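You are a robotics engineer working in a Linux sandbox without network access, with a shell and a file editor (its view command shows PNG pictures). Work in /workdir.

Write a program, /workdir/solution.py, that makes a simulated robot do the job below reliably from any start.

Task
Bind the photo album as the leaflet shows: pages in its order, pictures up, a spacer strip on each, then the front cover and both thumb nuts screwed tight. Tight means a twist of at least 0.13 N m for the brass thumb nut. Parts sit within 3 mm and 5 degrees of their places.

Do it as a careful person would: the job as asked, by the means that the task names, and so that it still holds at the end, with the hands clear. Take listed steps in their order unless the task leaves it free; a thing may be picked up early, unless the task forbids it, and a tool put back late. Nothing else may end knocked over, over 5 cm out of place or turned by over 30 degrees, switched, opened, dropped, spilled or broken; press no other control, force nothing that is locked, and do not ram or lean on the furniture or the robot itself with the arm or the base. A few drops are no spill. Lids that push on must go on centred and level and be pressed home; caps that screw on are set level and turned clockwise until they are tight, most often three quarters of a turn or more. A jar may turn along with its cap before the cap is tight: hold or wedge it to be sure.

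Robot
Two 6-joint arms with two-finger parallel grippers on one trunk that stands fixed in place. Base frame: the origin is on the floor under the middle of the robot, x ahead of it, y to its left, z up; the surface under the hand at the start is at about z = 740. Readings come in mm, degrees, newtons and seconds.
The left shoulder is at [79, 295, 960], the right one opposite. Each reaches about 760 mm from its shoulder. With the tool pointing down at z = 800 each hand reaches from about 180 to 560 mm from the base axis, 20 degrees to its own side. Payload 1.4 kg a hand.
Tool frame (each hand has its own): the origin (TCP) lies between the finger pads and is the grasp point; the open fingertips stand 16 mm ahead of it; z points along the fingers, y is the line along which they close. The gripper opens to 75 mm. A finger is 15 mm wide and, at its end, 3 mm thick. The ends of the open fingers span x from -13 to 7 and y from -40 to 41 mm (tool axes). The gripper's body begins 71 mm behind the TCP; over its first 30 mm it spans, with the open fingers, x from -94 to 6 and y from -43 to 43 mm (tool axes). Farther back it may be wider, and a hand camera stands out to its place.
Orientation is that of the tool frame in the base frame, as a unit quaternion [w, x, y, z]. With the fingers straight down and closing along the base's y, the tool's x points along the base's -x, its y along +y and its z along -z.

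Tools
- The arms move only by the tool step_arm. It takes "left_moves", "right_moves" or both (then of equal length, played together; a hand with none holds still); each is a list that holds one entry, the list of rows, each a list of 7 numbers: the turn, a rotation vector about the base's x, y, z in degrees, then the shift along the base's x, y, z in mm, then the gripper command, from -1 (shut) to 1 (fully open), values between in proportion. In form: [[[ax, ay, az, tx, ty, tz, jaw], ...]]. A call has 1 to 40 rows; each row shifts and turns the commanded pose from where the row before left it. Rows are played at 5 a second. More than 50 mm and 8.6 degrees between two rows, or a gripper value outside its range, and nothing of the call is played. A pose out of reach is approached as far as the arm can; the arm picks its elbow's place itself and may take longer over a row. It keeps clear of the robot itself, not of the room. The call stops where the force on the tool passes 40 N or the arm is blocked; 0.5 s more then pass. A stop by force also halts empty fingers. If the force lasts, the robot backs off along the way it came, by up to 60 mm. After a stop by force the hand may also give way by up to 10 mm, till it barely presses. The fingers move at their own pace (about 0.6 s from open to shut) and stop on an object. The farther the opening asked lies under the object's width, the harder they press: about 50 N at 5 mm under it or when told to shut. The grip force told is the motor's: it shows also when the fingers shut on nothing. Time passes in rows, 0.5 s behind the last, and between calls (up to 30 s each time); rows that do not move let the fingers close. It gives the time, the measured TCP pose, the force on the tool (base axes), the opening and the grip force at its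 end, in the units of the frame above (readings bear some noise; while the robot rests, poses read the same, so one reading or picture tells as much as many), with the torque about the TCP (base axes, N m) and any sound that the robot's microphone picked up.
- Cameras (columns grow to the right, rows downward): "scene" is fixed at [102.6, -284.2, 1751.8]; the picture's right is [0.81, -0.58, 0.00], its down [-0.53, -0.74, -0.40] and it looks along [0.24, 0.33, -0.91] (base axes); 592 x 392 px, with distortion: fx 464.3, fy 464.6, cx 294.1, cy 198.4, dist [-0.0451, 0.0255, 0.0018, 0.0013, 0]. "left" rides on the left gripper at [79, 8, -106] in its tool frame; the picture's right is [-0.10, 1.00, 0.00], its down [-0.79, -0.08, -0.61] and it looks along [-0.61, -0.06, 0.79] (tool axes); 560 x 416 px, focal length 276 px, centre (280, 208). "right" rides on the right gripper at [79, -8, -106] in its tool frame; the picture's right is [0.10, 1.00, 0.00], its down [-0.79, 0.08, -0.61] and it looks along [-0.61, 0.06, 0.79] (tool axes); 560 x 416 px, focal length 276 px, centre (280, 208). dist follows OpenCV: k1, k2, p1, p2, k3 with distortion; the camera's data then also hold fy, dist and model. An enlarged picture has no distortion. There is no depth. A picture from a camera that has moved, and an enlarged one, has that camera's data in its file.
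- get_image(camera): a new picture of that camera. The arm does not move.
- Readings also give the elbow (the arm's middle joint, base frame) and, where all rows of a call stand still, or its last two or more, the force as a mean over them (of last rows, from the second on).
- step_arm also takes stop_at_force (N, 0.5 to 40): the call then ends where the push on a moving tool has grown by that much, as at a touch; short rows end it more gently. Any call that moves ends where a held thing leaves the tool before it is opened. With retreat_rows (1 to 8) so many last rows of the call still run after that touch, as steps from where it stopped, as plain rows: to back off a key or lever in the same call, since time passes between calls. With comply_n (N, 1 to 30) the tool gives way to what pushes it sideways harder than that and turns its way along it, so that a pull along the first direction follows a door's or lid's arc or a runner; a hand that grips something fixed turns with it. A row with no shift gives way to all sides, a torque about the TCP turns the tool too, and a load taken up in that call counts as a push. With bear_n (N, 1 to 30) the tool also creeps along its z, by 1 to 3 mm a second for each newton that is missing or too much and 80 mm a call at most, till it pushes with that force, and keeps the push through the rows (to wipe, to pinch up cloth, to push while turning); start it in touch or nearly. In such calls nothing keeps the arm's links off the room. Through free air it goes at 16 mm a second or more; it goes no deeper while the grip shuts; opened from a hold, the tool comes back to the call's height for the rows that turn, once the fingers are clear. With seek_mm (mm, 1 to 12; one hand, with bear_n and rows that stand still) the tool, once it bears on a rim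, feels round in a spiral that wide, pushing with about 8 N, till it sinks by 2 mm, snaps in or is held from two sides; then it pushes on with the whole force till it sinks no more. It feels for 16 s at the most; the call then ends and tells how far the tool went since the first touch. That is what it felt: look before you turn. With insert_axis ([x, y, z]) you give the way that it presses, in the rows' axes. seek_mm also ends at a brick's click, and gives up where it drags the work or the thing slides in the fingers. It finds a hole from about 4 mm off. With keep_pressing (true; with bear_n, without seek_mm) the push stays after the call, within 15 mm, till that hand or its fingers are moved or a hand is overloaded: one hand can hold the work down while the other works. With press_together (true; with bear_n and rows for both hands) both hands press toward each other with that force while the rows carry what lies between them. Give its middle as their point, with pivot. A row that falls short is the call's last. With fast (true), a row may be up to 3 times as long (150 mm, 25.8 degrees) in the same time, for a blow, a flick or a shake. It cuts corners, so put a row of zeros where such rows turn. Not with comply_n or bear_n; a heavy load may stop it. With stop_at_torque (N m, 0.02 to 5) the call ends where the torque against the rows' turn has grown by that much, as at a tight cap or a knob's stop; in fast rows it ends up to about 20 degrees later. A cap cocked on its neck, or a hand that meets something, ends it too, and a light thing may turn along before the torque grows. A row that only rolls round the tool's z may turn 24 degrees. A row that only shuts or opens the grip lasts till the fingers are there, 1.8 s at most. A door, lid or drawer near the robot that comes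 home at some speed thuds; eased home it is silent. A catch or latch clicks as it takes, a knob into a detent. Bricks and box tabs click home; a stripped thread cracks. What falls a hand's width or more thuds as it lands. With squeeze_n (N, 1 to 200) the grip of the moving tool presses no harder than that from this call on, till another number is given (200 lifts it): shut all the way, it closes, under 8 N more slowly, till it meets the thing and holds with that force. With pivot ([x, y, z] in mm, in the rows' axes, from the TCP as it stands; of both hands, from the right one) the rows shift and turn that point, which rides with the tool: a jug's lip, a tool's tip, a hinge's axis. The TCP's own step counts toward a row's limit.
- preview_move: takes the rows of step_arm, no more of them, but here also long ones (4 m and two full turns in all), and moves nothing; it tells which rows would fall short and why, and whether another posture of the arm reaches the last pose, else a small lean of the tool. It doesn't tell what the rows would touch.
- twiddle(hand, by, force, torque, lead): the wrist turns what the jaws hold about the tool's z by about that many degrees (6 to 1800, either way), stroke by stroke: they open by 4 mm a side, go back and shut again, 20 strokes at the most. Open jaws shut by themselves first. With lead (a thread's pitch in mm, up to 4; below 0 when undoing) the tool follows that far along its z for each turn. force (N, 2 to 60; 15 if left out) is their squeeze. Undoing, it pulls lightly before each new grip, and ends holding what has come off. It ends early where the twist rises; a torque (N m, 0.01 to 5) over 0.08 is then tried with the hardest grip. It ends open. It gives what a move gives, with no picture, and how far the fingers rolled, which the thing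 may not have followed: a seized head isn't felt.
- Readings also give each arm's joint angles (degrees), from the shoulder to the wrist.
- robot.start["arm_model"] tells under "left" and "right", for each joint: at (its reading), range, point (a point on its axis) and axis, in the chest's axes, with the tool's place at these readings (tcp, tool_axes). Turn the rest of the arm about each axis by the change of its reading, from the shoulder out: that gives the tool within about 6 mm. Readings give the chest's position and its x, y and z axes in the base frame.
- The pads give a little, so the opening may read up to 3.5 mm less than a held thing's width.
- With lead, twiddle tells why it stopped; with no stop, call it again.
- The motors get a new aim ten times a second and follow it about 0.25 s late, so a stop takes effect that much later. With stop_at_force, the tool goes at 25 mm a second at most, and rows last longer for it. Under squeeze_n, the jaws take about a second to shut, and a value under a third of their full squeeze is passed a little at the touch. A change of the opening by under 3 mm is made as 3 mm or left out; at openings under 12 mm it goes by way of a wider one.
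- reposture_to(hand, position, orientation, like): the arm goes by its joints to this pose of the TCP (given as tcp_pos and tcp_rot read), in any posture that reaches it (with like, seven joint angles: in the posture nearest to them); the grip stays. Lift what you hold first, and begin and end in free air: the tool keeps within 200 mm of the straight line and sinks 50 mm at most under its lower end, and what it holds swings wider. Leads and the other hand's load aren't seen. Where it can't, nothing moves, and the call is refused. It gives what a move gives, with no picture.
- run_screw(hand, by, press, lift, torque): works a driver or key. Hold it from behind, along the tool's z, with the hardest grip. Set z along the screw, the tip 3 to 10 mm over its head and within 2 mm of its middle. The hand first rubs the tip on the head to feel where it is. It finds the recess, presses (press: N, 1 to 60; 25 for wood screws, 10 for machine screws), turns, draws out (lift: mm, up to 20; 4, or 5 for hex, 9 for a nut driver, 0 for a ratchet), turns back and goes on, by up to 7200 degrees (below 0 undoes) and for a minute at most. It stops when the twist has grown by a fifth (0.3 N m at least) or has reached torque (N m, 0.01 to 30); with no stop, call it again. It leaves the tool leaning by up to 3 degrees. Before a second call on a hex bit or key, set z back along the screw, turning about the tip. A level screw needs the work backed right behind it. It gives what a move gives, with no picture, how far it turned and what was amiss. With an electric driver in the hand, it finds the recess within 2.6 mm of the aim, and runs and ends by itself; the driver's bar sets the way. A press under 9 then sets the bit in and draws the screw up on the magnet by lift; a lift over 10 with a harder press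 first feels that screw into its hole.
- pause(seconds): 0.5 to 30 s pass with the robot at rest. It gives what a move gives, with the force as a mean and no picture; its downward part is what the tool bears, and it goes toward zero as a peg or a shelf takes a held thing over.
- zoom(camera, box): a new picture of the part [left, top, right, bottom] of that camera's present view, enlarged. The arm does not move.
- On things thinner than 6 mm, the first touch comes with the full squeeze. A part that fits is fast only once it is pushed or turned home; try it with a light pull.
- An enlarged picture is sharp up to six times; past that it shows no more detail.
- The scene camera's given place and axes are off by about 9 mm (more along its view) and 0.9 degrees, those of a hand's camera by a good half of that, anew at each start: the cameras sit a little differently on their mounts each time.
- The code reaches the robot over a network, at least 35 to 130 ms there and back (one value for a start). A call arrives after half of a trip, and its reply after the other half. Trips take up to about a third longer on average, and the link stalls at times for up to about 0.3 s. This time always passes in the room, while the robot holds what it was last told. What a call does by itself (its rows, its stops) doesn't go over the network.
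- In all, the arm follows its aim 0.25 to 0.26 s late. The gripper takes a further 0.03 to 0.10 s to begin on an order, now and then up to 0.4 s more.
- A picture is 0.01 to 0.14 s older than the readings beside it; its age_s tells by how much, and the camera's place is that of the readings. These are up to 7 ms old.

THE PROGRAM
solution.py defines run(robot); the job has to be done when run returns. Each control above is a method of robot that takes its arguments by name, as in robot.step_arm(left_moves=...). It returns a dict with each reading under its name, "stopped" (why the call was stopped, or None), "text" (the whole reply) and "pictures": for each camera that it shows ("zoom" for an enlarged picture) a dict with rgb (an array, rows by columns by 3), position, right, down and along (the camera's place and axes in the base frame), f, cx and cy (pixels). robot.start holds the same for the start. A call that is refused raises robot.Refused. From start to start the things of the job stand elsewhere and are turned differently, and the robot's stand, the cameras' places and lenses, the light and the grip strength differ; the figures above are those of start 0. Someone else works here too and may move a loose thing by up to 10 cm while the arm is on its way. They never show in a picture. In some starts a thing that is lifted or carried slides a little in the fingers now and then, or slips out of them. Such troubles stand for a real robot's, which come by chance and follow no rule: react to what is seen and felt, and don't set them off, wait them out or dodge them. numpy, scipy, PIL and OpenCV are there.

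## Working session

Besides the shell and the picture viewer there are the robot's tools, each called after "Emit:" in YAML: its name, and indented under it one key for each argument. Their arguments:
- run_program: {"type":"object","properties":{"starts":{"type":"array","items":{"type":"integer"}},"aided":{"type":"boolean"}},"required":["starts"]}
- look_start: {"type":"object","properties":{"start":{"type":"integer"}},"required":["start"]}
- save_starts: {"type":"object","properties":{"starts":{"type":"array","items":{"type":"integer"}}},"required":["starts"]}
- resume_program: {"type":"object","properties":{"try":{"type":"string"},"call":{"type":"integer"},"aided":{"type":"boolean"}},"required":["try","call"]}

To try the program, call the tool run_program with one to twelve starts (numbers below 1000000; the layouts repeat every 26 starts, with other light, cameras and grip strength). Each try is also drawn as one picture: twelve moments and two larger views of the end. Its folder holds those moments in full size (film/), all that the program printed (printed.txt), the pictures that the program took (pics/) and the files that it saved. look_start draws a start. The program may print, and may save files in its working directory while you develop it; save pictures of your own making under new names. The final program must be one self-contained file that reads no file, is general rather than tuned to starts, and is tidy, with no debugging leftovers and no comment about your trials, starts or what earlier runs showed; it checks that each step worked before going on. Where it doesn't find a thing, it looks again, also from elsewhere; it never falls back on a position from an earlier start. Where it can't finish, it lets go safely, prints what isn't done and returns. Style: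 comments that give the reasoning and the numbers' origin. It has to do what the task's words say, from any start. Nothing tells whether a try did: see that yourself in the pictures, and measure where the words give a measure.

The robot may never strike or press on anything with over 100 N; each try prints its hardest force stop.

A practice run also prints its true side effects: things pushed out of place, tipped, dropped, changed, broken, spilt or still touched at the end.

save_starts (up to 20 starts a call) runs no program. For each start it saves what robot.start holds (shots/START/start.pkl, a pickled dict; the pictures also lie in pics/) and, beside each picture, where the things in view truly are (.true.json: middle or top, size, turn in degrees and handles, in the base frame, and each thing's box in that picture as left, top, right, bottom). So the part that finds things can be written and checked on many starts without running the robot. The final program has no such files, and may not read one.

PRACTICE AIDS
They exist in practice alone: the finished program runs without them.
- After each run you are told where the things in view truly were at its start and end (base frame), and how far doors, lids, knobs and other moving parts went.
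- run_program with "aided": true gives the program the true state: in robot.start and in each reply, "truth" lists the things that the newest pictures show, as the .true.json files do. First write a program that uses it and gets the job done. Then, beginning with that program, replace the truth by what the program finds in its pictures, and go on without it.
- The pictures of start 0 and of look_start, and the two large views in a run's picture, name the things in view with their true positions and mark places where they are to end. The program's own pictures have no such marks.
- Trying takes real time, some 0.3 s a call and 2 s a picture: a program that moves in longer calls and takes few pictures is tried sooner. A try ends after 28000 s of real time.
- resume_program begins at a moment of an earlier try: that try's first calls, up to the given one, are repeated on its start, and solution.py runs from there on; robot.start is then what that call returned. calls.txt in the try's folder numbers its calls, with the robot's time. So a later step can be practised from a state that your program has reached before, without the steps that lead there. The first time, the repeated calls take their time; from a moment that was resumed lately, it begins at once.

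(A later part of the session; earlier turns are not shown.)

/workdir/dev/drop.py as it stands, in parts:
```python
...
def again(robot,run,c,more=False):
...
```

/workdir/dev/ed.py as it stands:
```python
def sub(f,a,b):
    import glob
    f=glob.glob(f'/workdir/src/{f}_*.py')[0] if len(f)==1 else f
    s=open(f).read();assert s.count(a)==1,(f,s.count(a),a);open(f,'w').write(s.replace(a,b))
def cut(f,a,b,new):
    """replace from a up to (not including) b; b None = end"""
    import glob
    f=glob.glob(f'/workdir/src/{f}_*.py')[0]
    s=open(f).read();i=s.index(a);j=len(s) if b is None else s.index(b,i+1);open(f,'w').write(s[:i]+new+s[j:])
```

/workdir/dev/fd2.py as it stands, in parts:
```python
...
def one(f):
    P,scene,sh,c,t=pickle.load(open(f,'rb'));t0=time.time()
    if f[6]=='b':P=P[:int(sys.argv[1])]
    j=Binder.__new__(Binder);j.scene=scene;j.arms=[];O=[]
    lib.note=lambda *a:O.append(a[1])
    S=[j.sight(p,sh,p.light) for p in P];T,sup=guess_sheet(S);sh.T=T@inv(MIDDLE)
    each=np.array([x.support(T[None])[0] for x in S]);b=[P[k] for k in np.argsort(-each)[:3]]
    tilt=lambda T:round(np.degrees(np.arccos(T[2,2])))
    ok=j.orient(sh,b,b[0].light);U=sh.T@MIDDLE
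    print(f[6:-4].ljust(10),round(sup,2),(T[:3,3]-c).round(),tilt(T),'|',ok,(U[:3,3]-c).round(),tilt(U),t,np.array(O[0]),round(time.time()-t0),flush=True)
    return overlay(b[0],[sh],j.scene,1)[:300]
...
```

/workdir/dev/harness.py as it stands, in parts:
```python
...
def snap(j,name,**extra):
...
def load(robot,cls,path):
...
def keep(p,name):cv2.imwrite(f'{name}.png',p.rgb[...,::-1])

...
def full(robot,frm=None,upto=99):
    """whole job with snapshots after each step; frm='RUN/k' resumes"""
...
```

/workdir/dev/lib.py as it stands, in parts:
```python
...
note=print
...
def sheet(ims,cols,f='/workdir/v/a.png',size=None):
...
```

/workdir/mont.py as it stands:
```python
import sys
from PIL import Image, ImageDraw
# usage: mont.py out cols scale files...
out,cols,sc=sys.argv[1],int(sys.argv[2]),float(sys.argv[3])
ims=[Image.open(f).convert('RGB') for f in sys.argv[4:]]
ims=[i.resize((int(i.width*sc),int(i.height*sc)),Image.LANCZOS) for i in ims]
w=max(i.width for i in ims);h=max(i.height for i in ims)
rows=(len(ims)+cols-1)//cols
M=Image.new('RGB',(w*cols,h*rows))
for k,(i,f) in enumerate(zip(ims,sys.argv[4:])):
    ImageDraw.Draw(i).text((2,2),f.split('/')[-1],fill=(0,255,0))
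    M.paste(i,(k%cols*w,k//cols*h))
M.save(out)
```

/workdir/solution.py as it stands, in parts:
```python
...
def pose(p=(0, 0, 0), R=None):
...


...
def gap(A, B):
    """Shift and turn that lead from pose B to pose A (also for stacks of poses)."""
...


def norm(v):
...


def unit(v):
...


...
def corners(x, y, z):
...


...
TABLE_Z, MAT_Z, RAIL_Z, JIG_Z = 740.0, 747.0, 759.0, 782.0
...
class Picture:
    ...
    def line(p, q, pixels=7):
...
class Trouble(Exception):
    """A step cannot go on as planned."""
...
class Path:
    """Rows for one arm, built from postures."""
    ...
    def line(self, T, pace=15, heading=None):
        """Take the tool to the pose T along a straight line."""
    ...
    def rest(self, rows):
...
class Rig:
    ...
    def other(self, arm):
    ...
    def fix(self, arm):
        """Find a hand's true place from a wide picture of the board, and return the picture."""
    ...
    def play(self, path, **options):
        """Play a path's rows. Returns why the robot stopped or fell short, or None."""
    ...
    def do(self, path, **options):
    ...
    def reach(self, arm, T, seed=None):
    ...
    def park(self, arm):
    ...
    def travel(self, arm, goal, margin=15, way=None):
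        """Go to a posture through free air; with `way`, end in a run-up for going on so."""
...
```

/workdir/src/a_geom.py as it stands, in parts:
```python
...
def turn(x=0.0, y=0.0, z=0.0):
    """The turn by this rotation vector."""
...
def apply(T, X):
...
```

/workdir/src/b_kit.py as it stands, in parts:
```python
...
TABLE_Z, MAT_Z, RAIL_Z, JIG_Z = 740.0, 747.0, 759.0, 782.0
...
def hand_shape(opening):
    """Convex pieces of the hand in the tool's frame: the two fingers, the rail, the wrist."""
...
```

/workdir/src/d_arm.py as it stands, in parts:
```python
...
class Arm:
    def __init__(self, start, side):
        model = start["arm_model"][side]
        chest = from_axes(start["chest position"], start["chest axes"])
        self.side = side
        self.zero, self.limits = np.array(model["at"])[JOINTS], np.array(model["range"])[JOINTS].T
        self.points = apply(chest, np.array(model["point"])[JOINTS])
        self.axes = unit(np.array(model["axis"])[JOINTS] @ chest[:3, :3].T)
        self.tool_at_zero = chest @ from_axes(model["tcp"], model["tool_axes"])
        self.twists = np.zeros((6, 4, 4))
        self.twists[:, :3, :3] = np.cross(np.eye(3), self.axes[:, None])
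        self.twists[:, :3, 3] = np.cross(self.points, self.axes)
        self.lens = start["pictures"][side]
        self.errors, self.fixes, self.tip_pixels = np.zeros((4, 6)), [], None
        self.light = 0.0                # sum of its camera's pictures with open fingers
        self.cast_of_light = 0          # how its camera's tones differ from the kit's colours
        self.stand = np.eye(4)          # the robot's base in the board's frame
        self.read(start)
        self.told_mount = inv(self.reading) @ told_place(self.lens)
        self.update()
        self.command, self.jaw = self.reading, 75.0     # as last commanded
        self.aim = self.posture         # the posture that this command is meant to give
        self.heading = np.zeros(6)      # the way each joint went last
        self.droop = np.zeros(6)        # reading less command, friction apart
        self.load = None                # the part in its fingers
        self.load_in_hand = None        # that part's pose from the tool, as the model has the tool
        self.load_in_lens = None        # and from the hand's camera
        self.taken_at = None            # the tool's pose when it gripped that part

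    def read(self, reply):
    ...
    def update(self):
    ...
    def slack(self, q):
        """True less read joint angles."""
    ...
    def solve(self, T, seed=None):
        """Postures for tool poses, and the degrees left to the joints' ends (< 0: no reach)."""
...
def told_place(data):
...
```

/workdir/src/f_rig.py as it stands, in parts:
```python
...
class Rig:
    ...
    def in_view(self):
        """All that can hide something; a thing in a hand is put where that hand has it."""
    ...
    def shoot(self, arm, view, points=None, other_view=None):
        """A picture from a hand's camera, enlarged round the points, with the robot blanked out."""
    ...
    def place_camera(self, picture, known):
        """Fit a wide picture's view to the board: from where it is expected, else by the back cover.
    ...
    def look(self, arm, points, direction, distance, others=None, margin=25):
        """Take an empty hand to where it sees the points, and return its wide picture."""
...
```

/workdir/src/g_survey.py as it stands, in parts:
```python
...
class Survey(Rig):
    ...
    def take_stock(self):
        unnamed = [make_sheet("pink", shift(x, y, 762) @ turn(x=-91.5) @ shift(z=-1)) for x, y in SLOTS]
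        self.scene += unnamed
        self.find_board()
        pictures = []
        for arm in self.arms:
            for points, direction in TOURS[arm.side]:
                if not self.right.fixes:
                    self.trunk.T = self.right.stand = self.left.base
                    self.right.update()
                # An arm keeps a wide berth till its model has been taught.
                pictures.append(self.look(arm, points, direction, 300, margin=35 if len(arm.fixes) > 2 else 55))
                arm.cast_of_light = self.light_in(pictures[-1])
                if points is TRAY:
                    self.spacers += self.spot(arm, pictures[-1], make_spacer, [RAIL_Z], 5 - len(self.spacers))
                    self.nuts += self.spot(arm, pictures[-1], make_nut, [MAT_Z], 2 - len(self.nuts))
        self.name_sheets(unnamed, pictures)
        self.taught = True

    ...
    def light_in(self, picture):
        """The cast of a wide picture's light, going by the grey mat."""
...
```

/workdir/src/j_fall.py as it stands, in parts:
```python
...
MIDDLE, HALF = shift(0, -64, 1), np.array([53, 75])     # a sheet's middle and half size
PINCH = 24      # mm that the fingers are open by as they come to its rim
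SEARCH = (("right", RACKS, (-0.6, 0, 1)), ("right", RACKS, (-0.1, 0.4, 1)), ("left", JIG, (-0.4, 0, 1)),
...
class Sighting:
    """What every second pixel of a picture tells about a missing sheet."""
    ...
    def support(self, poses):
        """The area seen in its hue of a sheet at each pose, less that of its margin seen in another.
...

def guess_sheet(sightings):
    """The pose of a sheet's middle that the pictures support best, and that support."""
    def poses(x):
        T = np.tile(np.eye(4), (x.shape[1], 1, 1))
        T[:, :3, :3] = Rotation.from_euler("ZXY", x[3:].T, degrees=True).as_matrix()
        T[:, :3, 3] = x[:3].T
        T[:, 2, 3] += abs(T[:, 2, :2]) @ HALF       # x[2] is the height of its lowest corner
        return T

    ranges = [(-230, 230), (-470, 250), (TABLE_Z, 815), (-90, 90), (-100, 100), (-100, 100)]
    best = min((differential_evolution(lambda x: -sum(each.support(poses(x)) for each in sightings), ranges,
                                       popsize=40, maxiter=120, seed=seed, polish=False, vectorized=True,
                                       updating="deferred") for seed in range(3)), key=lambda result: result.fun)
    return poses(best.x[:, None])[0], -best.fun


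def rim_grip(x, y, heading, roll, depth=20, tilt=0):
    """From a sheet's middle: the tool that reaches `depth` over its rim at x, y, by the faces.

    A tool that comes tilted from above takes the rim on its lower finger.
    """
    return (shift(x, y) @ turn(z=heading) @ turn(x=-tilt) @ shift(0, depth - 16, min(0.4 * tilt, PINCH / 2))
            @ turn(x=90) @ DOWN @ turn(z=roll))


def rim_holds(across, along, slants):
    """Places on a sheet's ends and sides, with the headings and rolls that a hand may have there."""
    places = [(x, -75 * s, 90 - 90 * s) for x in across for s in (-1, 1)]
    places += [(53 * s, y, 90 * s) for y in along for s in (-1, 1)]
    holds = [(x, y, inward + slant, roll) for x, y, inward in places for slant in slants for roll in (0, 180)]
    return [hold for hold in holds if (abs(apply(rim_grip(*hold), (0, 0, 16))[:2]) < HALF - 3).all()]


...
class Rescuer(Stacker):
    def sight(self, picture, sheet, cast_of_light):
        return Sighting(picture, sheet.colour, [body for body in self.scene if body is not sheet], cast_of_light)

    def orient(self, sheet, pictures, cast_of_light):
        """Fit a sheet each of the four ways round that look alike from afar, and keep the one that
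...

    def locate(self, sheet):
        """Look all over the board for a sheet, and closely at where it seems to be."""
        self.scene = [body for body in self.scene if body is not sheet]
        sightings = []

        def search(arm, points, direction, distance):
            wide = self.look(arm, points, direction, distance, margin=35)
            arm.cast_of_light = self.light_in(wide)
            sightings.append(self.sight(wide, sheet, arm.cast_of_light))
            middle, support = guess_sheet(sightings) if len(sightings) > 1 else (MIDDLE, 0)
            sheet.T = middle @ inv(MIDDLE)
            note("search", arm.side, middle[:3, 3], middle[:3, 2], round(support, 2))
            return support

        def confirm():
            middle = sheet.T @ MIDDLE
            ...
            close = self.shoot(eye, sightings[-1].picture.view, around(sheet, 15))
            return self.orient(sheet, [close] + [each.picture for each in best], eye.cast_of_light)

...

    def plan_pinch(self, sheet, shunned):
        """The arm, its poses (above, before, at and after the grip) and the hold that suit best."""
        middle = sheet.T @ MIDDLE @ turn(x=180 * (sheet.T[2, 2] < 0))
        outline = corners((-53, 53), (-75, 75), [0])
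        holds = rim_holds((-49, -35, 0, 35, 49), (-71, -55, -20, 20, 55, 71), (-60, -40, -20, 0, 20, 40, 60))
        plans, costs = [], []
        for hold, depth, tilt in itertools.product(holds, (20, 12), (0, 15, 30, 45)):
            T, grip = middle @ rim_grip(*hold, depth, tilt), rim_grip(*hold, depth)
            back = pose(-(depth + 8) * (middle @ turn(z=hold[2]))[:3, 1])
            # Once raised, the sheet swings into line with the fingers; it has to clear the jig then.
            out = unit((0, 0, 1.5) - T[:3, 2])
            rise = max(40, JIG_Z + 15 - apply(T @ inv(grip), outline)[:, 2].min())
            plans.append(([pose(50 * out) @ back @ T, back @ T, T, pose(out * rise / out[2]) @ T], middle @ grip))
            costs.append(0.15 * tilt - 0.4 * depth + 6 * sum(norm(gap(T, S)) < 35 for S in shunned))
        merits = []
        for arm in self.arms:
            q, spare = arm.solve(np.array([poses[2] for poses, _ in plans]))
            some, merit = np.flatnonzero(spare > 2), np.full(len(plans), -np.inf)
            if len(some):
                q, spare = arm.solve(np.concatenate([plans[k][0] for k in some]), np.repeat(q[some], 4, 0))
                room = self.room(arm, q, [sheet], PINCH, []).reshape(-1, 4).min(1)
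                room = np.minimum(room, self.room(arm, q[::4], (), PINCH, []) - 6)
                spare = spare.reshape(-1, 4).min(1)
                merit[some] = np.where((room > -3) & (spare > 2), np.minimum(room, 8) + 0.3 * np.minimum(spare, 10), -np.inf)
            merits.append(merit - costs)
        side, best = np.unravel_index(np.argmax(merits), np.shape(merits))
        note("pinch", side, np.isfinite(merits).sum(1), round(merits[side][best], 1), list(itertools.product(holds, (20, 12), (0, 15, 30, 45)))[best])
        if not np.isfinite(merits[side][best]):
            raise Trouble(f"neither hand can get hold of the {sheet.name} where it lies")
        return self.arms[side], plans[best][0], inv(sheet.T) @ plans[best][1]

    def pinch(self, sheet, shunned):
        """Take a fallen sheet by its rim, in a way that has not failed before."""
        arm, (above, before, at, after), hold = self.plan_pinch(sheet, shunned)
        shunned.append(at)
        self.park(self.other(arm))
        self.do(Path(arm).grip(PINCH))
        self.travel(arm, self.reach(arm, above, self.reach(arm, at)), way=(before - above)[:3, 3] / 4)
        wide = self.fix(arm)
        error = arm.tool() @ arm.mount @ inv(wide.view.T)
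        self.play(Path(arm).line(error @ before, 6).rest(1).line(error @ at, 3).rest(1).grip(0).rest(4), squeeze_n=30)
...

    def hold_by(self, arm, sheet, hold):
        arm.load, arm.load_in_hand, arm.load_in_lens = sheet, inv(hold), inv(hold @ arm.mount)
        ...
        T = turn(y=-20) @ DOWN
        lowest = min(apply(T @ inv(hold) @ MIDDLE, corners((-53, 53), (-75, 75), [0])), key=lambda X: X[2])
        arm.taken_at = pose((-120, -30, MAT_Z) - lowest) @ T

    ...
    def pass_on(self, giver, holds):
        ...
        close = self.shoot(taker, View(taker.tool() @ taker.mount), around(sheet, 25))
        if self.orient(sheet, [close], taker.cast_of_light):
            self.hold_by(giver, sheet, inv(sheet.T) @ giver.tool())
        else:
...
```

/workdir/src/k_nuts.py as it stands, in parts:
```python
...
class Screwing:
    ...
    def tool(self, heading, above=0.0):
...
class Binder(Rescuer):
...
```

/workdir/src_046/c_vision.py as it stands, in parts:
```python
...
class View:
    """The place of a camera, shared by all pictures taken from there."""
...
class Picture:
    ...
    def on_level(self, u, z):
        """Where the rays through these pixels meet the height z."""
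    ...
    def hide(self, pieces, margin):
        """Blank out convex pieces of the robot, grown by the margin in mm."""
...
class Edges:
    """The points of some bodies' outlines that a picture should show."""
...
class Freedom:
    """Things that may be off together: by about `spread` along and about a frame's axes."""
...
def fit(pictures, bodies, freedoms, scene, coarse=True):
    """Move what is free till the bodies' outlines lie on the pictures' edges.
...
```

```bash
cd /workdir/dev && python - <<'E'
from ed import *
cut('j','def guess_sheet','def rim_grip','''def guess_sheet(sightings, rng):
    """The pose of a sheet's middle that the pictures support best, and that support."""
    def poses(x):       # from its x, y, the height of its lowest corner and three angles
        T = np.tile(np.eye(4), (x.shape[1], 1, 1))
        T[:, :3, :3] = Rotation.from_euler("ZXY", x[3:].T, degrees=True).as_matrix()
        T[:, :3, 3] = x[:3].T
        T[:, 2, 3] += abs(T[:, 2, :2]) @ HALF
        return T

    def cost(x):
        return -sum(each.support(poses(x)) for each in sightings)

    def evolve(sighting):
        """Begin with the best of many poses that have their rim on a pixel of the sheet's hue."""
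        x = rng.uniform(*ranges.T, (10000, 6)).T
        x[4:] *= rng.uniform(size=(2, x.shape[1]))      # flat ones are likelier
        T, rim = poses(x), rng.normal(size=(x.shape[1], 2))
        rim = (T[:, :3, :2] @ (rim / abs(rim).max(1, keepdims=True) * (HALF - 3))[..., None])[..., 0]
        pixels = rng.choice(sighting.pixels[sighting.pro == sighting.pro.max()], len(T))
        x[:2] = (sighting.picture.on_level(pixels, T[:, 2:3, 3] + rim[:, 2:]) - rim)[:, :2].T
        return differential_evolution(cost, ranges, init=x.T[np.argsort(cost(x))[:200]], maxiter=100, seed=rng,
                                      polish=False, vectorized=True, updating="deferred")

    ranges = np.array([(-230, 230), (-470, 250), (TABLE_Z, 815), (-180, 180), (-100, 100), (-100, 100)])
    clearest = sorted(sightings, key=lambda each: -each.pro.sum())[:3]
    best = min(map(evolve, clearest + sightings[-1:]), key=lambda result: result.fun)
    return poses(best.x[:, None])[0], -best.fun


''')
sub('j','guess_sheet(sightings) if','guess_sheet(sightings, self.rng) if')
cut('j','    def sight(self','    def locate','''    def orient(self, sheet, pictures):
        """Fit a sheet each of the four ways round that look alike from afar, and keep the one that
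        finds the most edges, those of its holes and photo too. Returns whether it fits well."""
        middle, fits = sheet.T @ MIDDLE, []
        for way in (turn(), turn(x=180), turn(y=180), turn(z=180)):
            sheet.T = middle @ way @ inv(MIDDLE)
            share = fit(pictures, [sheet], [Freedom(sheet, (4, 4, 4, 3, 3, 3), middle)], self.in_view())[0]
            count = sum(Edges(picture, [sheet], self.in_view()).telling.sum() for picture in pictures)
            fits.append((count * (share - 0.5), share, sheet.T))
        note("  orient", [(int(f[0]), int(100 * f[1])) for f in fits])
        _, share, sheet.T = max(fits, key=lambda each: each[0])
        return share > 0.65

''')
sub('j','''            arm.cast_of_light = self.light_in(wide)
            sightings.append(self.sight(wide, sheet, arm.cast_of_light))
''','''            sightings.append(Sighting(wide, sheet.colour, self.scene, self.light_in(wide)))
''')
sub('j',' for each in best], eye.cast_of_light)',' for each in best])')
sub('j','[close], taker.cast_of_light)','[close])')
sub('g','''                arm.cast_of_light = self.light_in(pictures[-1])
''','')
sub('d','''        self.cast_of_light = 0          # how its camera's tones differ from the kit's colours
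''','')
sub('/workdir/dev/fd2.py',"S=[j.sight(p,sh,p.light) for p in P];T,sup=guess_sheet(S)","S=[Sighting(p,sh.colour,scene,p.light) for p in P];T,sup=guess_sheet(S,np.random.default_rng(1))")
sub('/workdir/dev/fd2.py',"j.orient(sh,b,b[0].light)","j.orient(sh,b)")
sub('/workdir/dev/fd2.py',"np.array(O[0])","[o[0] for o in O[0]]")
sub('/workdir/dev/fd2.py',"if f[6]=='b'","if f[6]!='a'")
E
cat > mk2.py <<'E'
"""cases from the first search after each drop of a run"""
from lib import *
import json,glob,os,re,sys
A={0:(435,45),2:(535,45),4:(485,45),15:(485,95),8:(535,-55)}
for run in sys.argv[2:]:
    s=int(run.split('start')[1]);log=open(f'/workdir/runs/{run}/log.txt').read()
    calls=[l.split() for l in open(f'/workdir/runs/{run}/calls.txt') if l[0].isdigit()]
    F=sorted(glob.glob(f'/workdir/runs/{run}/pics/*.png'));sc=[k for k,f in enumerate(F) if 'scene' in f and '000_' not in f]
    ev=re.findall(r'^(truth .*\nSNAP d\w+|SNAP p|RESULT)',log,re.M)
    for e,a,b in zip(ev,sc,sc[1:]):
        if e[0]!='t':continue
        ce,_,ti=eval(e[6:].split('\n')[0]);c=e.split('SNAP d')[1]
        j=Binder.__new__(Binder);j.__dict__.update(pickle.load(open(f'/workdir/runs/{run}/d{c}.pkl','rb'))[0]);P=[];z=0
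        part=log.split('SNAP d'+c)[1];nz=re.split('pinch|RESULT',part)[0].count('orient')
        for f in F[a+1:b]:
            side=os.path.basename(f)[4:-4]
            if side=='zoom':
                z+=1
                if z==nz:break
                continue
            d=json.load(open(f[:-3]+'json'));d['rgb']=cv2.imread(f)[...,::-1].copy();arm=getattr(j,side)
            T=arm.base@told_place(d)@inv(arm.told_mount);e=arm.errors.copy();arm.errors[1]=0;q,sp=arm.solve(T);arm.errors=e
            p=Picture(d,View(arm.tool(q+arm.slack(q))@arm.mount));p.hide([apply(p.view.T@inv(arm.mount),X) for X in hand_shape(75)],1)
            j.place_camera(p,True);p.light=j.light_in(p);p.slopes={};P.append(p)
        pickle.dump((P,j.scene,j.sheets[c],np.array(ce)-(*A[s],0),ti),open(f'cases/{sys.argv[1]}{s}{c}.pkl','wb'));print(s,c,len(P))
E
python mk2.py c 051_start0 051_start15 051_start8 051_start4 | tr '\n' ';'; OMP_NUM_THREADS=1 timeout 500 python fd2.py 4 | sed -E 's/ +/ /g; s/([0-9])\.([] ])/\1\2/g'
```

```text
0 pink 3;0 yellow 4;0 green 3;0 orange 10;15 pink 6;8 pink 8;8 yellow 3;8 green 3;4 pink 3;4 yellow 3;4 green 3;a0navy 1.92 [ 0 -1 2] 12 | True [ 1 -1 1] 166 13 [101, 35, 105, 2] 5
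a0green 0.97 [-1 -1 0] 1 | True [-1 -1 2] 179 180 [-66, 72, -8, 38] 7
a0orange 0.59 [0 0 1] 36 | True [1 0 1] 142 142 [7, 81, 78, -62] 7
a0pink 0.56 [ 1 0 -2] 46 | True [ 1 -1 -1] 48 48 [120, 43, 79, 23] 8
a0purple 0.38 [10 1 -8] 9 | True [ 0 0 -2] 18 19 [116, 7, 61, -36] 7
a0yellow 0.32 [ 0 -3 -4] 49 | True [ 1 -1 0] 50 50 [53, -3, 47, -3] 8
a15green 0.25 [-52 -5 -14] 33 | False [-56 -10 -15] 146 24 [-23, -14, -4, -16] 7
a15navy 1.17 [-1 2 1] 15 | True [-0 -0 0] 164 16 [88, 35, 91, 57] 6
a15orange 0.05 [-219 49 128] 74 | True [-213 50 132] 78 22 [24, 24, 24, 33] 7
a15pink 0.49 [1 0 0] 19 | True [5 1 1] 162 160 [8, 53, 51, -12] 7
a15purple 0.74 [-0 1 -1] 20 | True [-1 -0 -1] 20 21 [143, 11, 101, 6] 6
a15yellow 0.21 [-0 -0 4] 46 | True [-1 0 3] 134 133 [6, -1, 16, -15] 8
a2green 0.64 [ 2 -2 -1] 4 | True [ 0 -1 1] 174 175 [42, 45, 83, 0] 6
a2navy 2.02 [ 0 -0 2] 13 | True [ 1 -1 -0] 167 14 [101, 31, 109, 17] 6
a2orange 0.08 [-136 87 95] 70 | False [-138 85 92] 70 48 [-1, -4, -3, -2] 8
a2pink 0.95 [-3 -2 2] 58 | True [-1 -1 2] 121 121 [-74, 83, 57, 35] 7
a2purple 1.2 [-1 1 0] 3 | True [-0 -1 -0] 2 2 [212, 74, 130, 58] 6
a2yellow 0.01 [278 401 796] 37 | False [279 402 797] 37 156 [-1, -1, -1, -1] 5
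a4green 0.58 [ 0 -1 1] 68 | True [-0 -1 2] 113 113 [28, 46, 94, -17] 7
a4pink 0.59 [-0 -1 3] 68 | True [ 1 -1 2] 112 112 [7, 84, 55, 31] 7
a4yellow 1.11 [ 0 2 -1] 27 | True [ 1 -0 -1] 27 28 [215, 12, 125, -1] 6
b2pink 0.66 [-2 1 0] 34 | True [-0 -0 -1] 35 34 [191, 71, 98, 135] 5
b2yellow 0.57 [-0 2 -3] 15 | True [-0 0 -2] 16 13 [161, 31, 90, 26] 5
b4green 0.9 [-1 -1 2] 71 | True [-0 -1 1] 110 109 [-35, 79, 19, -64] 6
b4navy 1.18 [-1 2 1] 13 | True [-1 1 -0] 15 15 [168, 19, 116, 26] 4
b4orange 0.97 [-1 1 -1] 4 | True [-1 1 3] 179 180 [-43, 80, 6, 39] 6
b4pink 0.15 [1 0 5] 87 | True [-1 -0 1] 94 93 [29, 109, 53, 72] 9
b4purple 0.75 [-4 2 3] 2 | True [-1 -0 1] 0 0 [17, 95, 50, 143] 7
c0green 1.32 [ 0 -1 1] 17 | True [ 1 -1 0] 163 163 [45, 23, 100, -38] 5
b4yellow 0.16 [-1 1 1] 12 | True [-0 0 -1] 12 13 [47, -2, 31, -47] 7
c0pink 1.12 [-2 -2 3] 73 | True [-1 -1 2] 106 106 [30, 2, 101, -46] 5
c0orange 0.16 [-3 5 -2] 24 | True [-2 5 -1] 25 25 [93, 49, 70, 46] 8
c0yellow 0.66 [-1 0 3] 29 | True [-1 -0 3] 151 150 [13, 15, 42, -19] 7
c15pink 0.62 [-5 1 8] 28 | True [-1 1 5] 152 152 [-26, 66, 3, 46] 7
c4green 1.09 [ 1 2 -1] 15 | True [-0 -0 -1] 15 16 [199, 76, 120, 48] 5
c4pink 1.21 [-2 -0 2] 60 | True [-0 -1 1] 120 119 [38, 79, 115, -55] 5
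c4yellow 0.38 [ 0 2 -6] 1 | False [0 1 0] 179 180 [-62, 23, 5, -23] 6
c8green 1.16 [-1 -0 1] 29 | True [-0 -0 1] 152 152 [-28, 107, 38, 51] 5
c8yellow 0.61 [-0 3 -0] 4 | True [-1 1 -1] 2 0 [134, 26, 66, 40] 5
c8pink 0.58 [-43 1 20] 10 | False [-44 11 20] 170 152 [-32, -15, -7, -46] 7
```

```bash
cd /workdir/dev && python - <<'E'
from ed import *
cut('j','    def plan_pinch','    def hold_by','''    def plan_pinch(self, sheet, shunned):
        """The arm, its poses and the hold that suit best to take a fallen sheet."""
        middle = sheet.T @ MIDDLE @ turn(x=180 * (sheet.T[2, 2] < 0))
        holds = rim_holds((-49, -35, 0, 35, 49), (-71, -55, -20, 20, 55, 71), (-60, -40, -20, 0, 20, 40, 60))
        ways = list(itertools.product(holds, (20, 12), (0, 15, 30, 45)))
        plans = np.array([scoop(middle, *way) for way in ways])
        # Deep, flat holds are the safest, and one that has failed is unlikely to work next time.
        costs = [0.2 * tilt - 0.4 * depth + 6 * sum(norm(gap(poses[2], T)) < 35 for T in shunned)
                 for (_, depth, tilt), poses in zip(ways, plans)]
        merits = np.full((2, len(ways)), -np.inf)
        for arm, merit in zip(self.arms, merits):
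            q, spare = arm.solve(plans[:, 2])
            some = np.flatnonzero(spare >= min(2, spare.max()))
            q, spare = arm.solve(np.concatenate(plans[some]), np.repeat(q[some], 5, 0))
            room = self.room(arm, q, [sheet], PINCH, []).reshape(-1, 5).min(1)
            room, spare = np.minimum(room, self.room(arm, q[::5], (), PINCH, []) - 6), spare.reshape(-1, 5).min(1)
            merit[some] = np.where((room > -3) & (spare > 2), room.clip(max=8) + 0.3 * spare.clip(max=10), -np.inf)
        side, best = np.unravel_index(np.argmax(merits - costs), merits.shape)
        note("pinch", side, np.isfinite(merits).sum(1), round(merits[side, best], 1), ways[best])
        if np.isinf(merits[side, best]):
            raise Trouble(f"neither hand can get hold of the {sheet.name} where it lies")
        hold, depth, _ = ways[best]
        return self.arms[side], plans[best], inv(sheet.T) @ middle @ rim_grip(*hold, depth)

    def pinch(self, sheet, shunned):
        """Take a fallen sheet by its rim and raise it."""
        arm, poses, hold = self.plan_pinch(sheet, shunned)
        above, before, at = poses[:3]
        shunned.append(at)
        self.park(self.other(arm))
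        self.do(Path(arm).grip(PINCH))
        self.travel(arm, self.reach(arm, above, self.reach(arm, at)), way=(before - above)[:3, 3] / 4)
        wide = self.fix(arm)
        _, before, at, raised, after = arm.tool() @ arm.mount @ inv(wide.view.T) @ poses
        path = Path(arm).line(before, 6).rest(1).line(at, 3).rest(1).line(raised, 4).rest(1)
        self.play(path.grip(0).rest(4), squeeze_n=30)
        note("pinched", arm.opening)
        self.scene.remove(sheet)
        self.hold_by(arm, sheet, hold)
        self.do(Path(arm).line(after, 6).rest(2))
        note("raised", arm.opening)

''')
sub('j','def rim_holds','''def scoop(middle, hold, depth, tilt):
    """The tool above, before and at a fallen sheet's rim, where it grips, and where the sheet is clear.

    Fingers that shut aslant would squeeze the sheet out, so the lower one first raises the rim,
    on an arc round the sheet's far end, till sheet and fingers are nearly in line.
    """
    at, grip = middle @ rim_grip(*hold, depth, tilt), rim_grip(*hold, depth)
    _, inward, up = (middle @ turn(z=hold[2]))[:3, :3].T
    outline = apply(inv(grip), OUTLINE)
    swing = np.radians(max(0, tilt - 8))
    raised = pose((outline[:, 2].max() - 16) * (np.sin(swing) * up + (1 - np.cos(swing)) * inward)) @ at
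    before, out = pose(-(depth + 8) * inward) @ at, unit((0, 0, 1.5) - at[:3, 2])
    rise = max(25, JIG_Z + 15 - apply(raised, outline)[:, 2].min())
    return pose(50 * out) @ before, before, at, raised, pose(out * rise / out[2]) @ raised


def rim_holds''')
sub('j','''PINCH = 24 ''','''OUTLINE = corners((-53, 53), (-75, 75), [0])
PINCH = 24 ''')
sub('j','MIDDLE, corners((-53, 53), (-75, 75), [0])), key','MIDDLE, OUTLINE), key')
E
cat > resume_run.py <<'E'
import sys; sys.path.insert(0,'/workdir/dev')
from drop import *
import glob,re
@guarded
def run(robot):
    best=None
    for f in glob.glob('/workdir/runs/05[1-9]_start*/d*.pkl')+glob.glob('/workdir/runs/0[6-9]?_start*/d*.pkl'):
        d=pickle.load(open(f,'rb'))[0];e=norm(d['right'].reading[:3,3]-robot.start['right_tcp_pos'])
        if best is None or e<best[0]:best=e,f
    run,c=best[1].split('/')[-2:];print(run,c,best[0]);again(robot,run,c[1:-4],True)
E
cp resume_run.py ../solution.py; grep "SNAP d" ../runs/051_*/log.txt | cut -d/ -f3,4
```

```text
051_start0/log.txt:SNAP dpink 61
051_start0/log.txt:SNAP dyellow 162
051_start0/log.txt:SNAP dgreen 260
051_start0/log.txt:SNAP dorange 398
051_start15/log.txt:SNAP dpink 58
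051_start4/log.txt:SNAP dpink 60
051_start4/log.txt:SNAP dyellow 185
051_start4/log.txt:SNAP dgreen 304
051_start8/log.txt:SNAP dpink 58
051_start8/log.txt:SNAP dyellow 186
051_start8/log.txt:SNAP dgreen 280
```

Emit:
resume_program:
  try: "051_start15"
  call: 58
  aided: true

```text
start 15: the program ran to its end; ended at 969 s after 215 calls; force stops 0; side effects: none; picture: runs/052_start15/film.png
truly, at the start (base frame, mm): pink album page middle [530.0, -165.0, 826.0], turned 90.0 degrees; brown spacer strip middle [505.0, 350.0, 760.0], turned -90.0 degrees; yellow album page middle [380.0, -96.0, 826.0], turned 90.0 degrees; brown spacer strip middle [505.0, 290.0, 760.0], turned -90.0 degrees; green album page middle [530.0, -235.0, 826.0], turned 90.0 degrees; brown spacer strip middle [505.0, 230.0, 760.0], turned -90.0 degrees; orange album page middle [530.0, -95.0, 826.0], turned 90.0 degrees; brown spacer strip middle [370.0, 355.0, 760.0], turned -90.0 degrees; purple album page middle [380.0, -166.0, 826.0], turned 90.0 degrees; brown spacer strip middle [370.0, 300.0, 760.0], turned -90.0 degrees; album front cover middle [380.0, -240.0, 826.0], turned -50.0 degrees; brass thumb nut middle [355.0, 235.0, 752.0], turned 90.0 degrees; brass thumb nut middle [355.0, 175.0, 752.0], turned 90.0 degrees; album back cover middle [485.0, 95.0, 802.0], turned -90.0 degrees; bookbinding project board middle [455.0, 50.0, 762.0], turned -90.0 degrees; keepsake box middle [465.0, -685.0, 755.0], turned -90.0 degrees
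truly, at the end (base frame, mm): pink album page middle [485.0, 95.0, 787.0], turned -90.0 degrees; brown spacer strip middle [485.0, 158.0, 788.0], turned -90.0 degrees; yellow album page middle [348.0, -20.0, 766.0], turned -120.0 degrees; brown spacer strip middle [505.0, 290.0, 760.0], turned -90.0 degrees; green album page middle [530.0, -235.0, 826.0], turned 90.0 degrees; brown spacer strip middle [505.0, 230.0, 760.0], turned -90.0 degrees; orange album page middle [530.0, -95.0, 826.0], turned 90.0 degrees; brown spacer strip middle [370.0, 355.0, 760.0], turned -90.0 degrees; purple album page middle [380.0, -165.0, 826.0], turned 90.0 degrees; brown spacer strip middle [370.0, 300.0, 760.0], turned -90.0 degrees; album front cover middle [380.0, -240.0, 826.0], turned -22.0 degrees; brass thumb nut middle [355.0, 235.0, 752.0], turned 90.0 degrees; brass thumb nut middle [355.0, 175.0, 752.0], turned 90.0 degrees; keepsake box middle [465.0, -685.0, 755.0], turned -90.0 degrees; folded red t-shirt middle [501.0, -687.0, 775.0], turned -89.0 degrees; folded green t-shirt middle [508.0, -686.0, 754.0], turned -91.0 degrees
```

Emit:
resume_program:
  try: "051_start4"
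  call: 304
  aided: true

```text
start 4: the program ran to its end; ended at 2334 s after 449 calls; force stops 0; side effects: none; picture: runs/053_start4/film.png
truly, at the start (base frame, mm): pink album page middle [530.0, -216.0, 826.0], turned 90.0 degrees; brown spacer strip middle [505.0, 300.0, 760.0], turned -90.0 degrees; yellow album page middle [380.0, -146.0, 826.0], turned 90.0 degrees; brown spacer strip middle [505.0, 240.0, 760.0], turned -90.0 degrees; green album page middle [530.0, -286.0, 826.0], turned 90.0 degrees; brown spacer strip middle [505.0, 180.0, 760.0], turned -90.0 degrees; orange album page middle [530.0, -146.0, 826.0], turned 90.0 degrees; brown spacer strip middle [370.0, 305.0, 760.0], turned -90.0 degrees; purple album page middle [380.0, -216.0, 826.0], turned 90.0 degrees; brown spacer strip middle [370.0, 250.0, 760.0], turned -90.0 degrees; album front cover middle [380.0, -290.0, 826.0], turned -48.0 degrees; brass thumb nut middle [355.0, 185.0, 752.0], turned 90.0 degrees; brass thumb nut middle [373.0, 125.0, 752.0], turned 110.0 degrees; album back cover middle [485.0, 45.0, 802.0], turned -90.0 degrees; bookbinding project board middle [455.0, 0.0, 762.0], turned -90.0 degrees; keepsake box middle [465.0, -735.0, 755.0], turned -90.0 degrees
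truly, at the end (base frame, mm): pink album page middle [484.0, 44.0, 787.0], turned -90.0 degrees; yellow album page middle [485.0, 44.0, 792.0], turned -90.0 degrees; brown spacer strip middle [484.0, 109.0, 807.0], turned -90.0 degrees; green album page middle [484.0, 45.0, 796.0], turned -90.0 degrees; orange album page middle [484.0, 44.0, 801.0], turned -90.0 degrees; purple album page middle [483.0, 44.0, 806.0], turned -91.0 degrees; album front cover middle [483.0, 44.0, 810.0], turned -91.0 degrees; brass thumb nut middle [355.0, 185.0, 752.0], turned 90.0 degrees; brass thumb nut middle [373.0, 125.0, 752.0], turned 110.0 degrees; album back cover middle [484.0, 44.0, 802.0], turned -90.0 degrees; bookbinding project board middle [455.0, 0.0, 762.0], turned -90.0 degrees; photo album leaflet middle [799.0, 33.0, 873.0], turned -89.0 degrees
```

```bash
cd /workdir && cp sol_047.py solution.py; cat > dev/E <<'X'
#!/bin/bash
/workdir/dev/D "$@" | grep -v -e 'grip miss' -e ' sink' -e '-64 1' -e '^meeting' -e 'heard' -e '^raised' -e '^Looking again, as the .* has left' | awk '/^search/{s++;next} /^ orient/{o=$0;next} /^ in hand/{printf "%s %s", o, $0;next} /^pinch |^RESULT FAIL/{print " " s " looks" o;s=0} {print}' | sed 's/, /,/g' | cut -c1-150
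X
chmod +x dev/E; dev/E 052_start15 053_start4
```

```text
## 052_start15
051_start15 dpink.pkl .1414213562373266
== pink 58
 3 looks orient [(14,52),(141,97),(104,84),(56,61)]
pinch 0 [48 11] 4 ((-53,-55,-90,0),20,0)
pinched 1
 orient [(104,93),(13,59),(62,96),(8,53)]  in hand [-.68 1 -.2 .32 -.04 -.17] taken 4
RESULT ok pink [[485,94,787],-90,0]
== yellow 141
DROP yellow page .31 [-74 -51 976]
truth [[371,-6,772],-124,17]
 3 looks orient [(225,93),(87,80),(144,95),(0,49)]
pinch 0 [38 0] 10 ((-35,75,240,180),20,45)
pinched .0
 3 looks orient [(-17,47),(183,97),(111,80),(276,93)]
pinch 0 [41 0] 11 ((-35,75,160,180),12,45)
pinched .7
 orient [(-77,19),(-37,21),(-29,32),(-49,31)]  in hand [-. . . -. -. .] taken .0
 orient [(-72,20),(-48,18),(-45,15),(-69,23)]  in hand [. -. -. . . .] taken .0
 orient [(-66,21),(-44,19),(-39,20),(-43,34)]  in hand [. . -. -. . -.] taken .0
 orient [(-72,20),(-38,24),(-29,26),(-78,20)]  in hand [. . -. . -. .] taken .0
 orient [(-91,14),(-37,22),(-43,18),(-93,15)]  in hand [. -. . -. -. -.] taken .0
 orient [(-57,4),(-98,4),(-82,11),(-54,11)]  in hand [-. -. -. . . .] taken .0
 orient [(-79,16),(-42,18),(-42,19),(-86,17)]  in hand [. -. -. . -. -.] taken .0
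 orient [(-78,19),(-45,20),(-37,25),(-85,18)]  in hand [. -. -. . -. .] taken .0
 0 looks orient [(-78,19),(-45,20),(-37,25),(-85,18)]
RESULT FAIL yellow the yellow page does not come right in the hand ['rescue'] [[348,-20,766],-120,17]
## 053_start4
051_start4 dgreen.pkl .2236067977500044
== green 304
 2 looks orient [(113,66),(206,98),(65,65),(318,95)]
pinch 1 [0 2] 2 ((-53,-20,-70,0),12,45)
pinched .0
 2 looks orient [(329,96),(128,83),(216,99),(16,52)]
pinch 1 [0 2] .9 ((-53,20,-50,0),20,45)
pinched .0
 2 looks orient [(64,59),(211,99),(136,84),(313,96)]
pinch 1 [0 4] .7 ((-53,-20,-70,0),20,45)
pinched .7
 orient [(127,93),(19,62),(74,95),(58,70)]  in hand [10 4 -2 .12 .06 8] taken 1
 orient [(75,92),(37,89),(45,95),(25,64)]  in hand [-6 6 .25 -.24 -.14 1] taken 4
RESULT ok green [[484,45,797],-90,0]
== orange 437
DROP orange page .05 [12 -167 942.]
truth [[528,-181,771],-90,0]
 2 looks orient [(302,96),(123,80),(197,97),(62,59)]
pinch 0 [27 12] 11 ((-53,-20,-150,180),12,30)
pinched .0
 3 looks orient [(286,95),(112,82),(159,93),(119,69)]
pinch 1 [26 6] 6 ((35,-75,-40,0),20,30)
pinched .0
 2 looks orient [(38,55),(193,97),(80,70),(295,93)]
pinch 0 [19 4] 8 ((-49,75,180,0),20,30)
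pinched 1
 orient [(100,86),(54,85),(68,95),(14,54)]  in hand [4 -4 -3 .07 1 -1] taken 4
 orient [(74,86),(42,87),(49,93),(18,58)]  in hand [-.99 .99 -1 -.5 .07 -.2] taken 3
 orient [(44,94),(-71,13),(11,56),(-41,18)]  in hand [-4 .45 -1 1 -1 1] taken 4
RESULT ok orange [[484,44,801],-90,0]
== purple 578
DROP purple page .06 [-89 -227 940]
truth [[423,-227,789],-90,32]
 2 looks orient [(308,94),(41,59),(162,94),(43,55)]
pinch 1 [0 31] 11 ((35,-75,-20,0),20,0)
pinched 3
 orient [(75,81),(50,90),(64,97),(11,54)]  in hand [3 .51 -2 -1 .33 -1] taken 3
 orient [(58,92),(-3,48),(10,54),(40,76)]  in hand [-4 .57 -3 1 .24 -.37] taken 4
RESULT ok purple [[483,44,806],-91,0]
== navy 692
DROP front cover .56 [-47 -82 961]
truth [[467,-12,810],-96,0]
 3 looks orient [(75,67),(129,95),(66,77),(179,96)]
pinch 1 [83 228] 11 ((-49,-75,-20,0),20,15)
pinched 2
 orient [(58,92),(-1,49),(2,51),(39,80)]  in hand [2 1 1 -.01 .46 -1] taken 2
 orient [(91,95),(33,82),(45,92),(20,59)]  in hand [-7 -.31 .56 -.18 .25 2] taken 2
RESULT ok navy [[483,44,810],-91,0]
```

```bash
cd /workdir && grep "SNAP d" runs/052_start15/log.txt; head -2 runs/052_start15/calls.txt; tail -1 runs/052_start15/calls.txt; sed -n '146,152p' runs/052_start15/calls.txt; ls -la --time-style=full-iso runs/052_start15/log.txt runs/053_start4/log.txt runs/052_start15/solution.py | cut -c30-; cat > solution.py <<'E'
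import sys; sys.path.insert(0,'/workdir/dev')
from drop import *
@guarded
def run(robot):
    j,x=load(robot,Binder,'052_start15/dyellow');sheet=j.sheets['yellow'];j.locate(sheet);snap(j,'loc')
    arm,poses,hold=j.plan_pinch(sheet,[]);above,before,at=poses[:3];eye=j.other(arm)
    j.do(Path(arm).grip(PINCH))
    j.travel(arm,j.reach(arm,above,j.reach(arm,at)),way=(before-above)[:3,3]/4)
    X=at[:3,3]+corners((-50,50),(-50,50),(-30,50));d=at[:3,0]*np.sign(-at[1,0]-.3*at[0,0]);d[2]=.35
    v=j.look(eye,X,d,220,list(j.reach(arm,poses))).view
    wide=j.fix(arm)
    _,before,at,raised,after=arm.tool()@arm.mount@inv(wide.view.T)@poses
    mid=lambda f:pose(f*(raised-at)[:3,3])@at
    for k,T in enumerate((before,at,mid(.2),mid(.45),mid(.7),raised)):
        j.play(Path(arm).line(T,4).rest(1));keep(j.shoot(eye,v,X),f's{k}');print(k,gap(arm.tool(),T))
E
```

```text
SNAP dyellow 149
1 1.4 s step_arm
2 3.9 s step_arm
273 968.6 s step_arm
146 368.3 s step_arm
147 371.6 s step_arm
148 375.6 s step_arm
149 375.7 s get_image
150 378.9 s step_arm
151 380.6 s step_arm
152 380.7 s get_image
7 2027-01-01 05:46:00.043600165 +0000 runs/052_start15/log.txt
3 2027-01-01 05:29:13.977020651 +0000 runs/052_start15/solution.py
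1 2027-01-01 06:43:34.147168443 +0000 runs/053_start4/log.txt
```

Emit:
resume_program:
  try: "052_start15"
  call: 149

```text
start 15: the program ran to its end; ended at 470 s after 34 calls; force stops 0; side effects: none; picture: runs/054_start15/film.png
truly, at the start (base frame, mm): pink album page middle [530.0, -165.0, 826.0], turned 90.0 degrees; brown spacer strip middle [505.0, 350.0, 760.0], turned -90.0 degrees; yellow album page middle [380.0, -96.0, 826.0], turned 90.0 degrees; brown spacer strip middle [505.0, 290.0, 760.0], turned -90.0 degrees; green album page middle [530.0, -235.0, 826.0], turned 90.0 degrees; brown spacer strip middle [505.0, 230.0, 760.0], turned -90.0 degrees; orange album page middle [530.0, -95.0, 826.0], turned 90.0 degrees; brown spacer strip middle [370.0, 355.0, 760.0], turned -90.0 degrees; purple album page middle [380.0, -166.0, 826.0], turned 90.0 degrees; brown spacer strip middle [370.0, 300.0, 760.0], turned -90.0 degrees; album front cover middle [380.0, -240.0, 826.0], turned -50.0 degrees; brass thumb nut middle [355.0, 235.0, 752.0], turned 90.0 degrees; brass thumb nut middle [355.0, 175.0, 752.0], turned 90.0 degrees; album back cover middle [485.0, 95.0, 802.0], turned -90.0 degrees; bookbinding project board middle [455.0, 50.0, 762.0], turned -90.0 degrees; keepsake box middle [465.0, -685.0, 755.0], turned -90.0 degrees
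truly, at the end (base frame, mm): pink album page middle [485.0, 95.0, 787.0], turned -90.0 degrees; brown spacer strip middle [485.0, 158.0, 788.0], turned -90.0 degrees; yellow album page middle [360.0, -14.0, 769.0], turned -123.0 degrees; brown spacer strip middle [505.0, 290.0, 760.0], turned -90.0 degrees; green album page middle [530.0, -235.0, 826.0], turned 90.0 degrees; brown spacer strip middle [505.0, 230.0, 760.0], turned -90.0 degrees; orange album page middle [530.0, -95.0, 826.0], turned 90.0 degrees; brown spacer strip middle [370.0, 355.0, 760.0], turned -90.0 degrees; purple album page middle [380.0, -165.0, 826.0], turned 90.0 degrees; brown spacer strip middle [370.0, 300.0, 760.0], turned -90.0 degrees; album front cover middle [380.0, -240.0, 826.0], turned -20.0 degrees; brass thumb nut middle [355.0, 235.0, 752.0], turned 90.0 degrees; brass thumb nut middle [355.0, 175.0, 752.0], turned 90.0 degrees; bookbinding project board middle [455.0, 50.0, 762.0], turned -90.0 degrees; album back cover middle [485.0, 95.0, 802.0], turned -90.0 degrees; photo album leaflet middle [767.0, 64.0, 873.0], turned -82.0 degrees
```

```bash
cd /workdir && cp sol_047.py solution.py; dev/L 054_start15 | tail -9; grep SNAP runs/054_start15/log.txt; python mont.py v/a.png 3 0.8 runs/054_start15/s?.png
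```

```text
search left [-112.93 -98.89 772.87] [-.27 .02 .96] .5
 orient [(245, 93), (94, 79), (158, 95), (10, 51)]
pinch 0 [35 0] 9.7 ((-35, 75, 240, 180), 20, 45)
0 [2.12 -.32 .72 .13 -.45 .33]
1 [1.39 -.16 .23 .04 -.8 .09]
2 [.64 .31 -.7 .25 -.34 .2]
3 [-.54 -.28 -.52 .12 -.2 .05]
4 [2.07 -.19 .47 -.25 -.61 .2]
5 [1.12 .2 .58 -.33 -.61 .11]
SNAP loc 165
```

View /workdir/v/a.png

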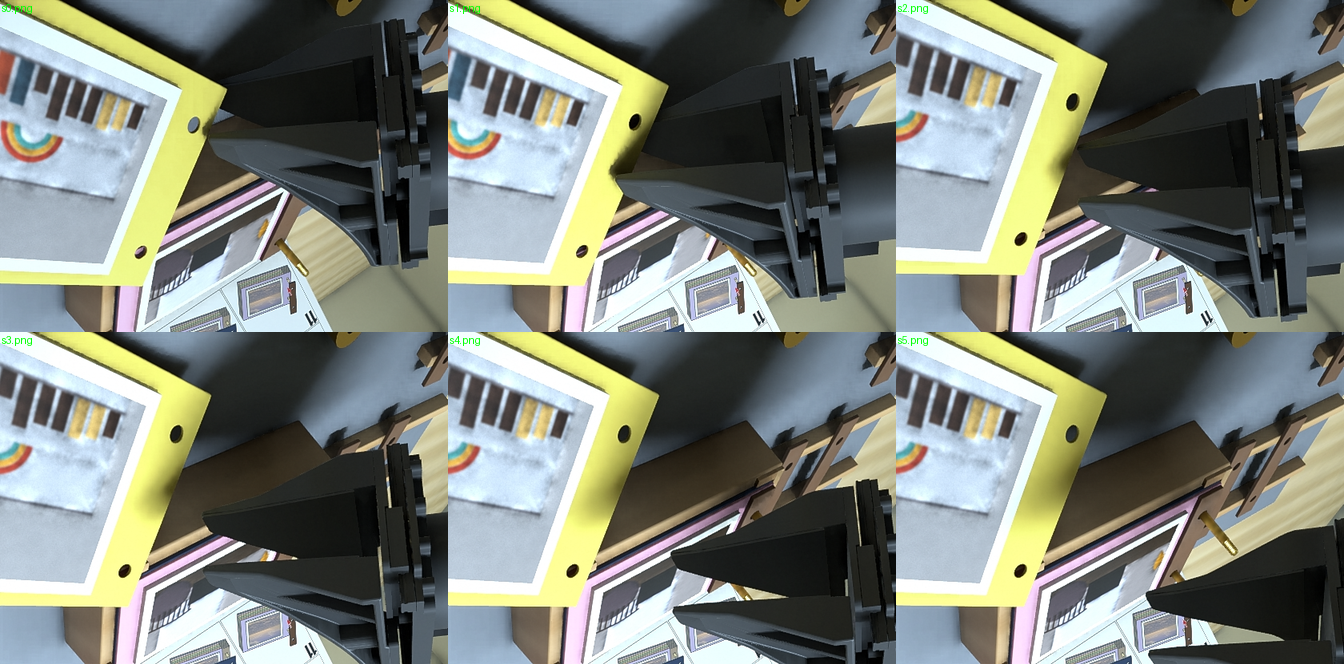

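```bash
cd /workdir && cat > solution.py <<'E'
import sys; sys.path.insert(0,'/workdir/dev')
from drop import *
@guarded
def run(robot):
    j,x=load(robot,Binder,'054_start15/loc');sheet=j.sheets['yellow']
    arm,poses,hold=j.plan_pinch(sheet,[]);above,before,at=poses[:3];eye=j.other(arm)
    j.do(Path(arm).grip(PINCH))
    j.travel(arm,j.reach(arm,above,j.reach(arm,at)),way=(before-above)[:3,3]/4)
    X=at[:3,3]+corners((-50,50),(-50,50),(-30,50));d=at[:3,0]*np.sign(-at[1,0]-.3*at[0,0]);d[2]=.35
    v=j.look(eye,X,d,220,list(j.reach(arm,poses))).view
    wide=j.fix(arm)
    _,before,at,raised,after=arm.tool()@arm.mount@inv(wide.view.T)@poses
    mid=lambda f:pose(f*(raised-at)[:3,3])@at
    j.play(Path(arm).line(before,6).rest(1).line(at,3).rest(1));keep(j.shoot(eye,v,X),f's0')
    j.play(Path(arm).grip(0).rest(4),squeeze_n=3)
    for k,T in enumerate((at,mid(.2),mid(.45),mid(.7),raised)):
        print(arm.opening);j.play(Path(arm).line(T,4).rest(1));keep(j.shoot(eye,v,X),f's{k+1}');print(k,gap(arm.tool(),T),arm.opening)
E
```

```text
(no output)
```

Emit:
resume_program:
  try: "054_start15"
  call: 165

```text
start 15: the program ran to its end; ended at 470 s after 19 calls; force stops 0; side effects: none; picture: runs/055_start15/film.png
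truly, at the start (base frame, mm): pink album page middle [530.0, -165.0, 826.0], turned 90.0 degrees; brown spacer strip middle [505.0, 350.0, 760.0], turned -90.0 degrees; yellow album page middle [380.0, -96.0, 826.0], turned 90.0 degrees; brown spacer strip middle [505.0, 290.0, 760.0], turned -90.0 degrees; green album page middle [530.0, -235.0, 826.0], turned 90.0 degrees; brown spacer strip middle [505.0, 230.0, 760.0], turned -90.0 degrees; orange album page middle [530.0, -95.0, 826.0], turned 90.0 degrees; brown spacer strip middle [370.0, 355.0, 760.0], turned -90.0 degrees; purple album page middle [380.0, -166.0, 826.0], turned 90.0 degrees; brown spacer strip middle [370.0, 300.0, 760.0], turned -90.0 degrees; album front cover middle [380.0, -240.0, 826.0], turned -50.0 degrees; brass thumb nut middle [355.0, 235.0, 752.0], turned 90.0 degrees; brass thumb nut middle [355.0, 175.0, 752.0], turned 90.0 degrees; album back cover middle [485.0, 95.0, 802.0], turned -90.0 degrees; bookbinding project board middle [455.0, 50.0, 762.0], turned -90.0 degrees; keepsake box middle [465.0, -685.0, 755.0], turned -90.0 degrees
truly, at the end (base frame, mm): pink album page middle [485.0, 95.0, 787.0], turned -89.0 degrees; brown spacer strip middle [485.0, 158.0, 788.0], turned -90.0 degrees; yellow album page middle [367.0, -23.0, 771.0], turned -118.0 degrees; brown spacer strip middle [505.0, 290.0, 760.0], turned -90.0 degrees; green album page middle [530.0, -235.0, 826.0], turned 90.0 degrees; brown spacer strip middle [505.0, 230.0, 760.0], turned -90.0 degrees; orange album page middle [530.0, -95.0, 826.0], turned 90.0 degrees; brown spacer strip middle [370.0, 355.0, 760.0], turned -90.0 degrees; purple album page middle [380.0, -165.0, 826.0], turned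 90.0 degrees; brown spacer strip middle [370.0, 300.0, 760.0], turned -90.0 degrees; album front cover middle [380.0, -240.0, 826.0], turned -16.0 degrees; brass thumb nut middle [355.0, 235.0, 752.0], turned 90.0 degrees; brass thumb nut middle [355.0, 175.0, 752.0], turned 90.0 degrees; bookbinding project board middle [455.0, 50.0, 762.0], turned -90.0 degrees; album back cover middle [485.0, 95.0, 802.0], turned -90.0 degrees; photo album leaflet middle [767.0, 64.0, 873.0], turned -82.0 degrees
```

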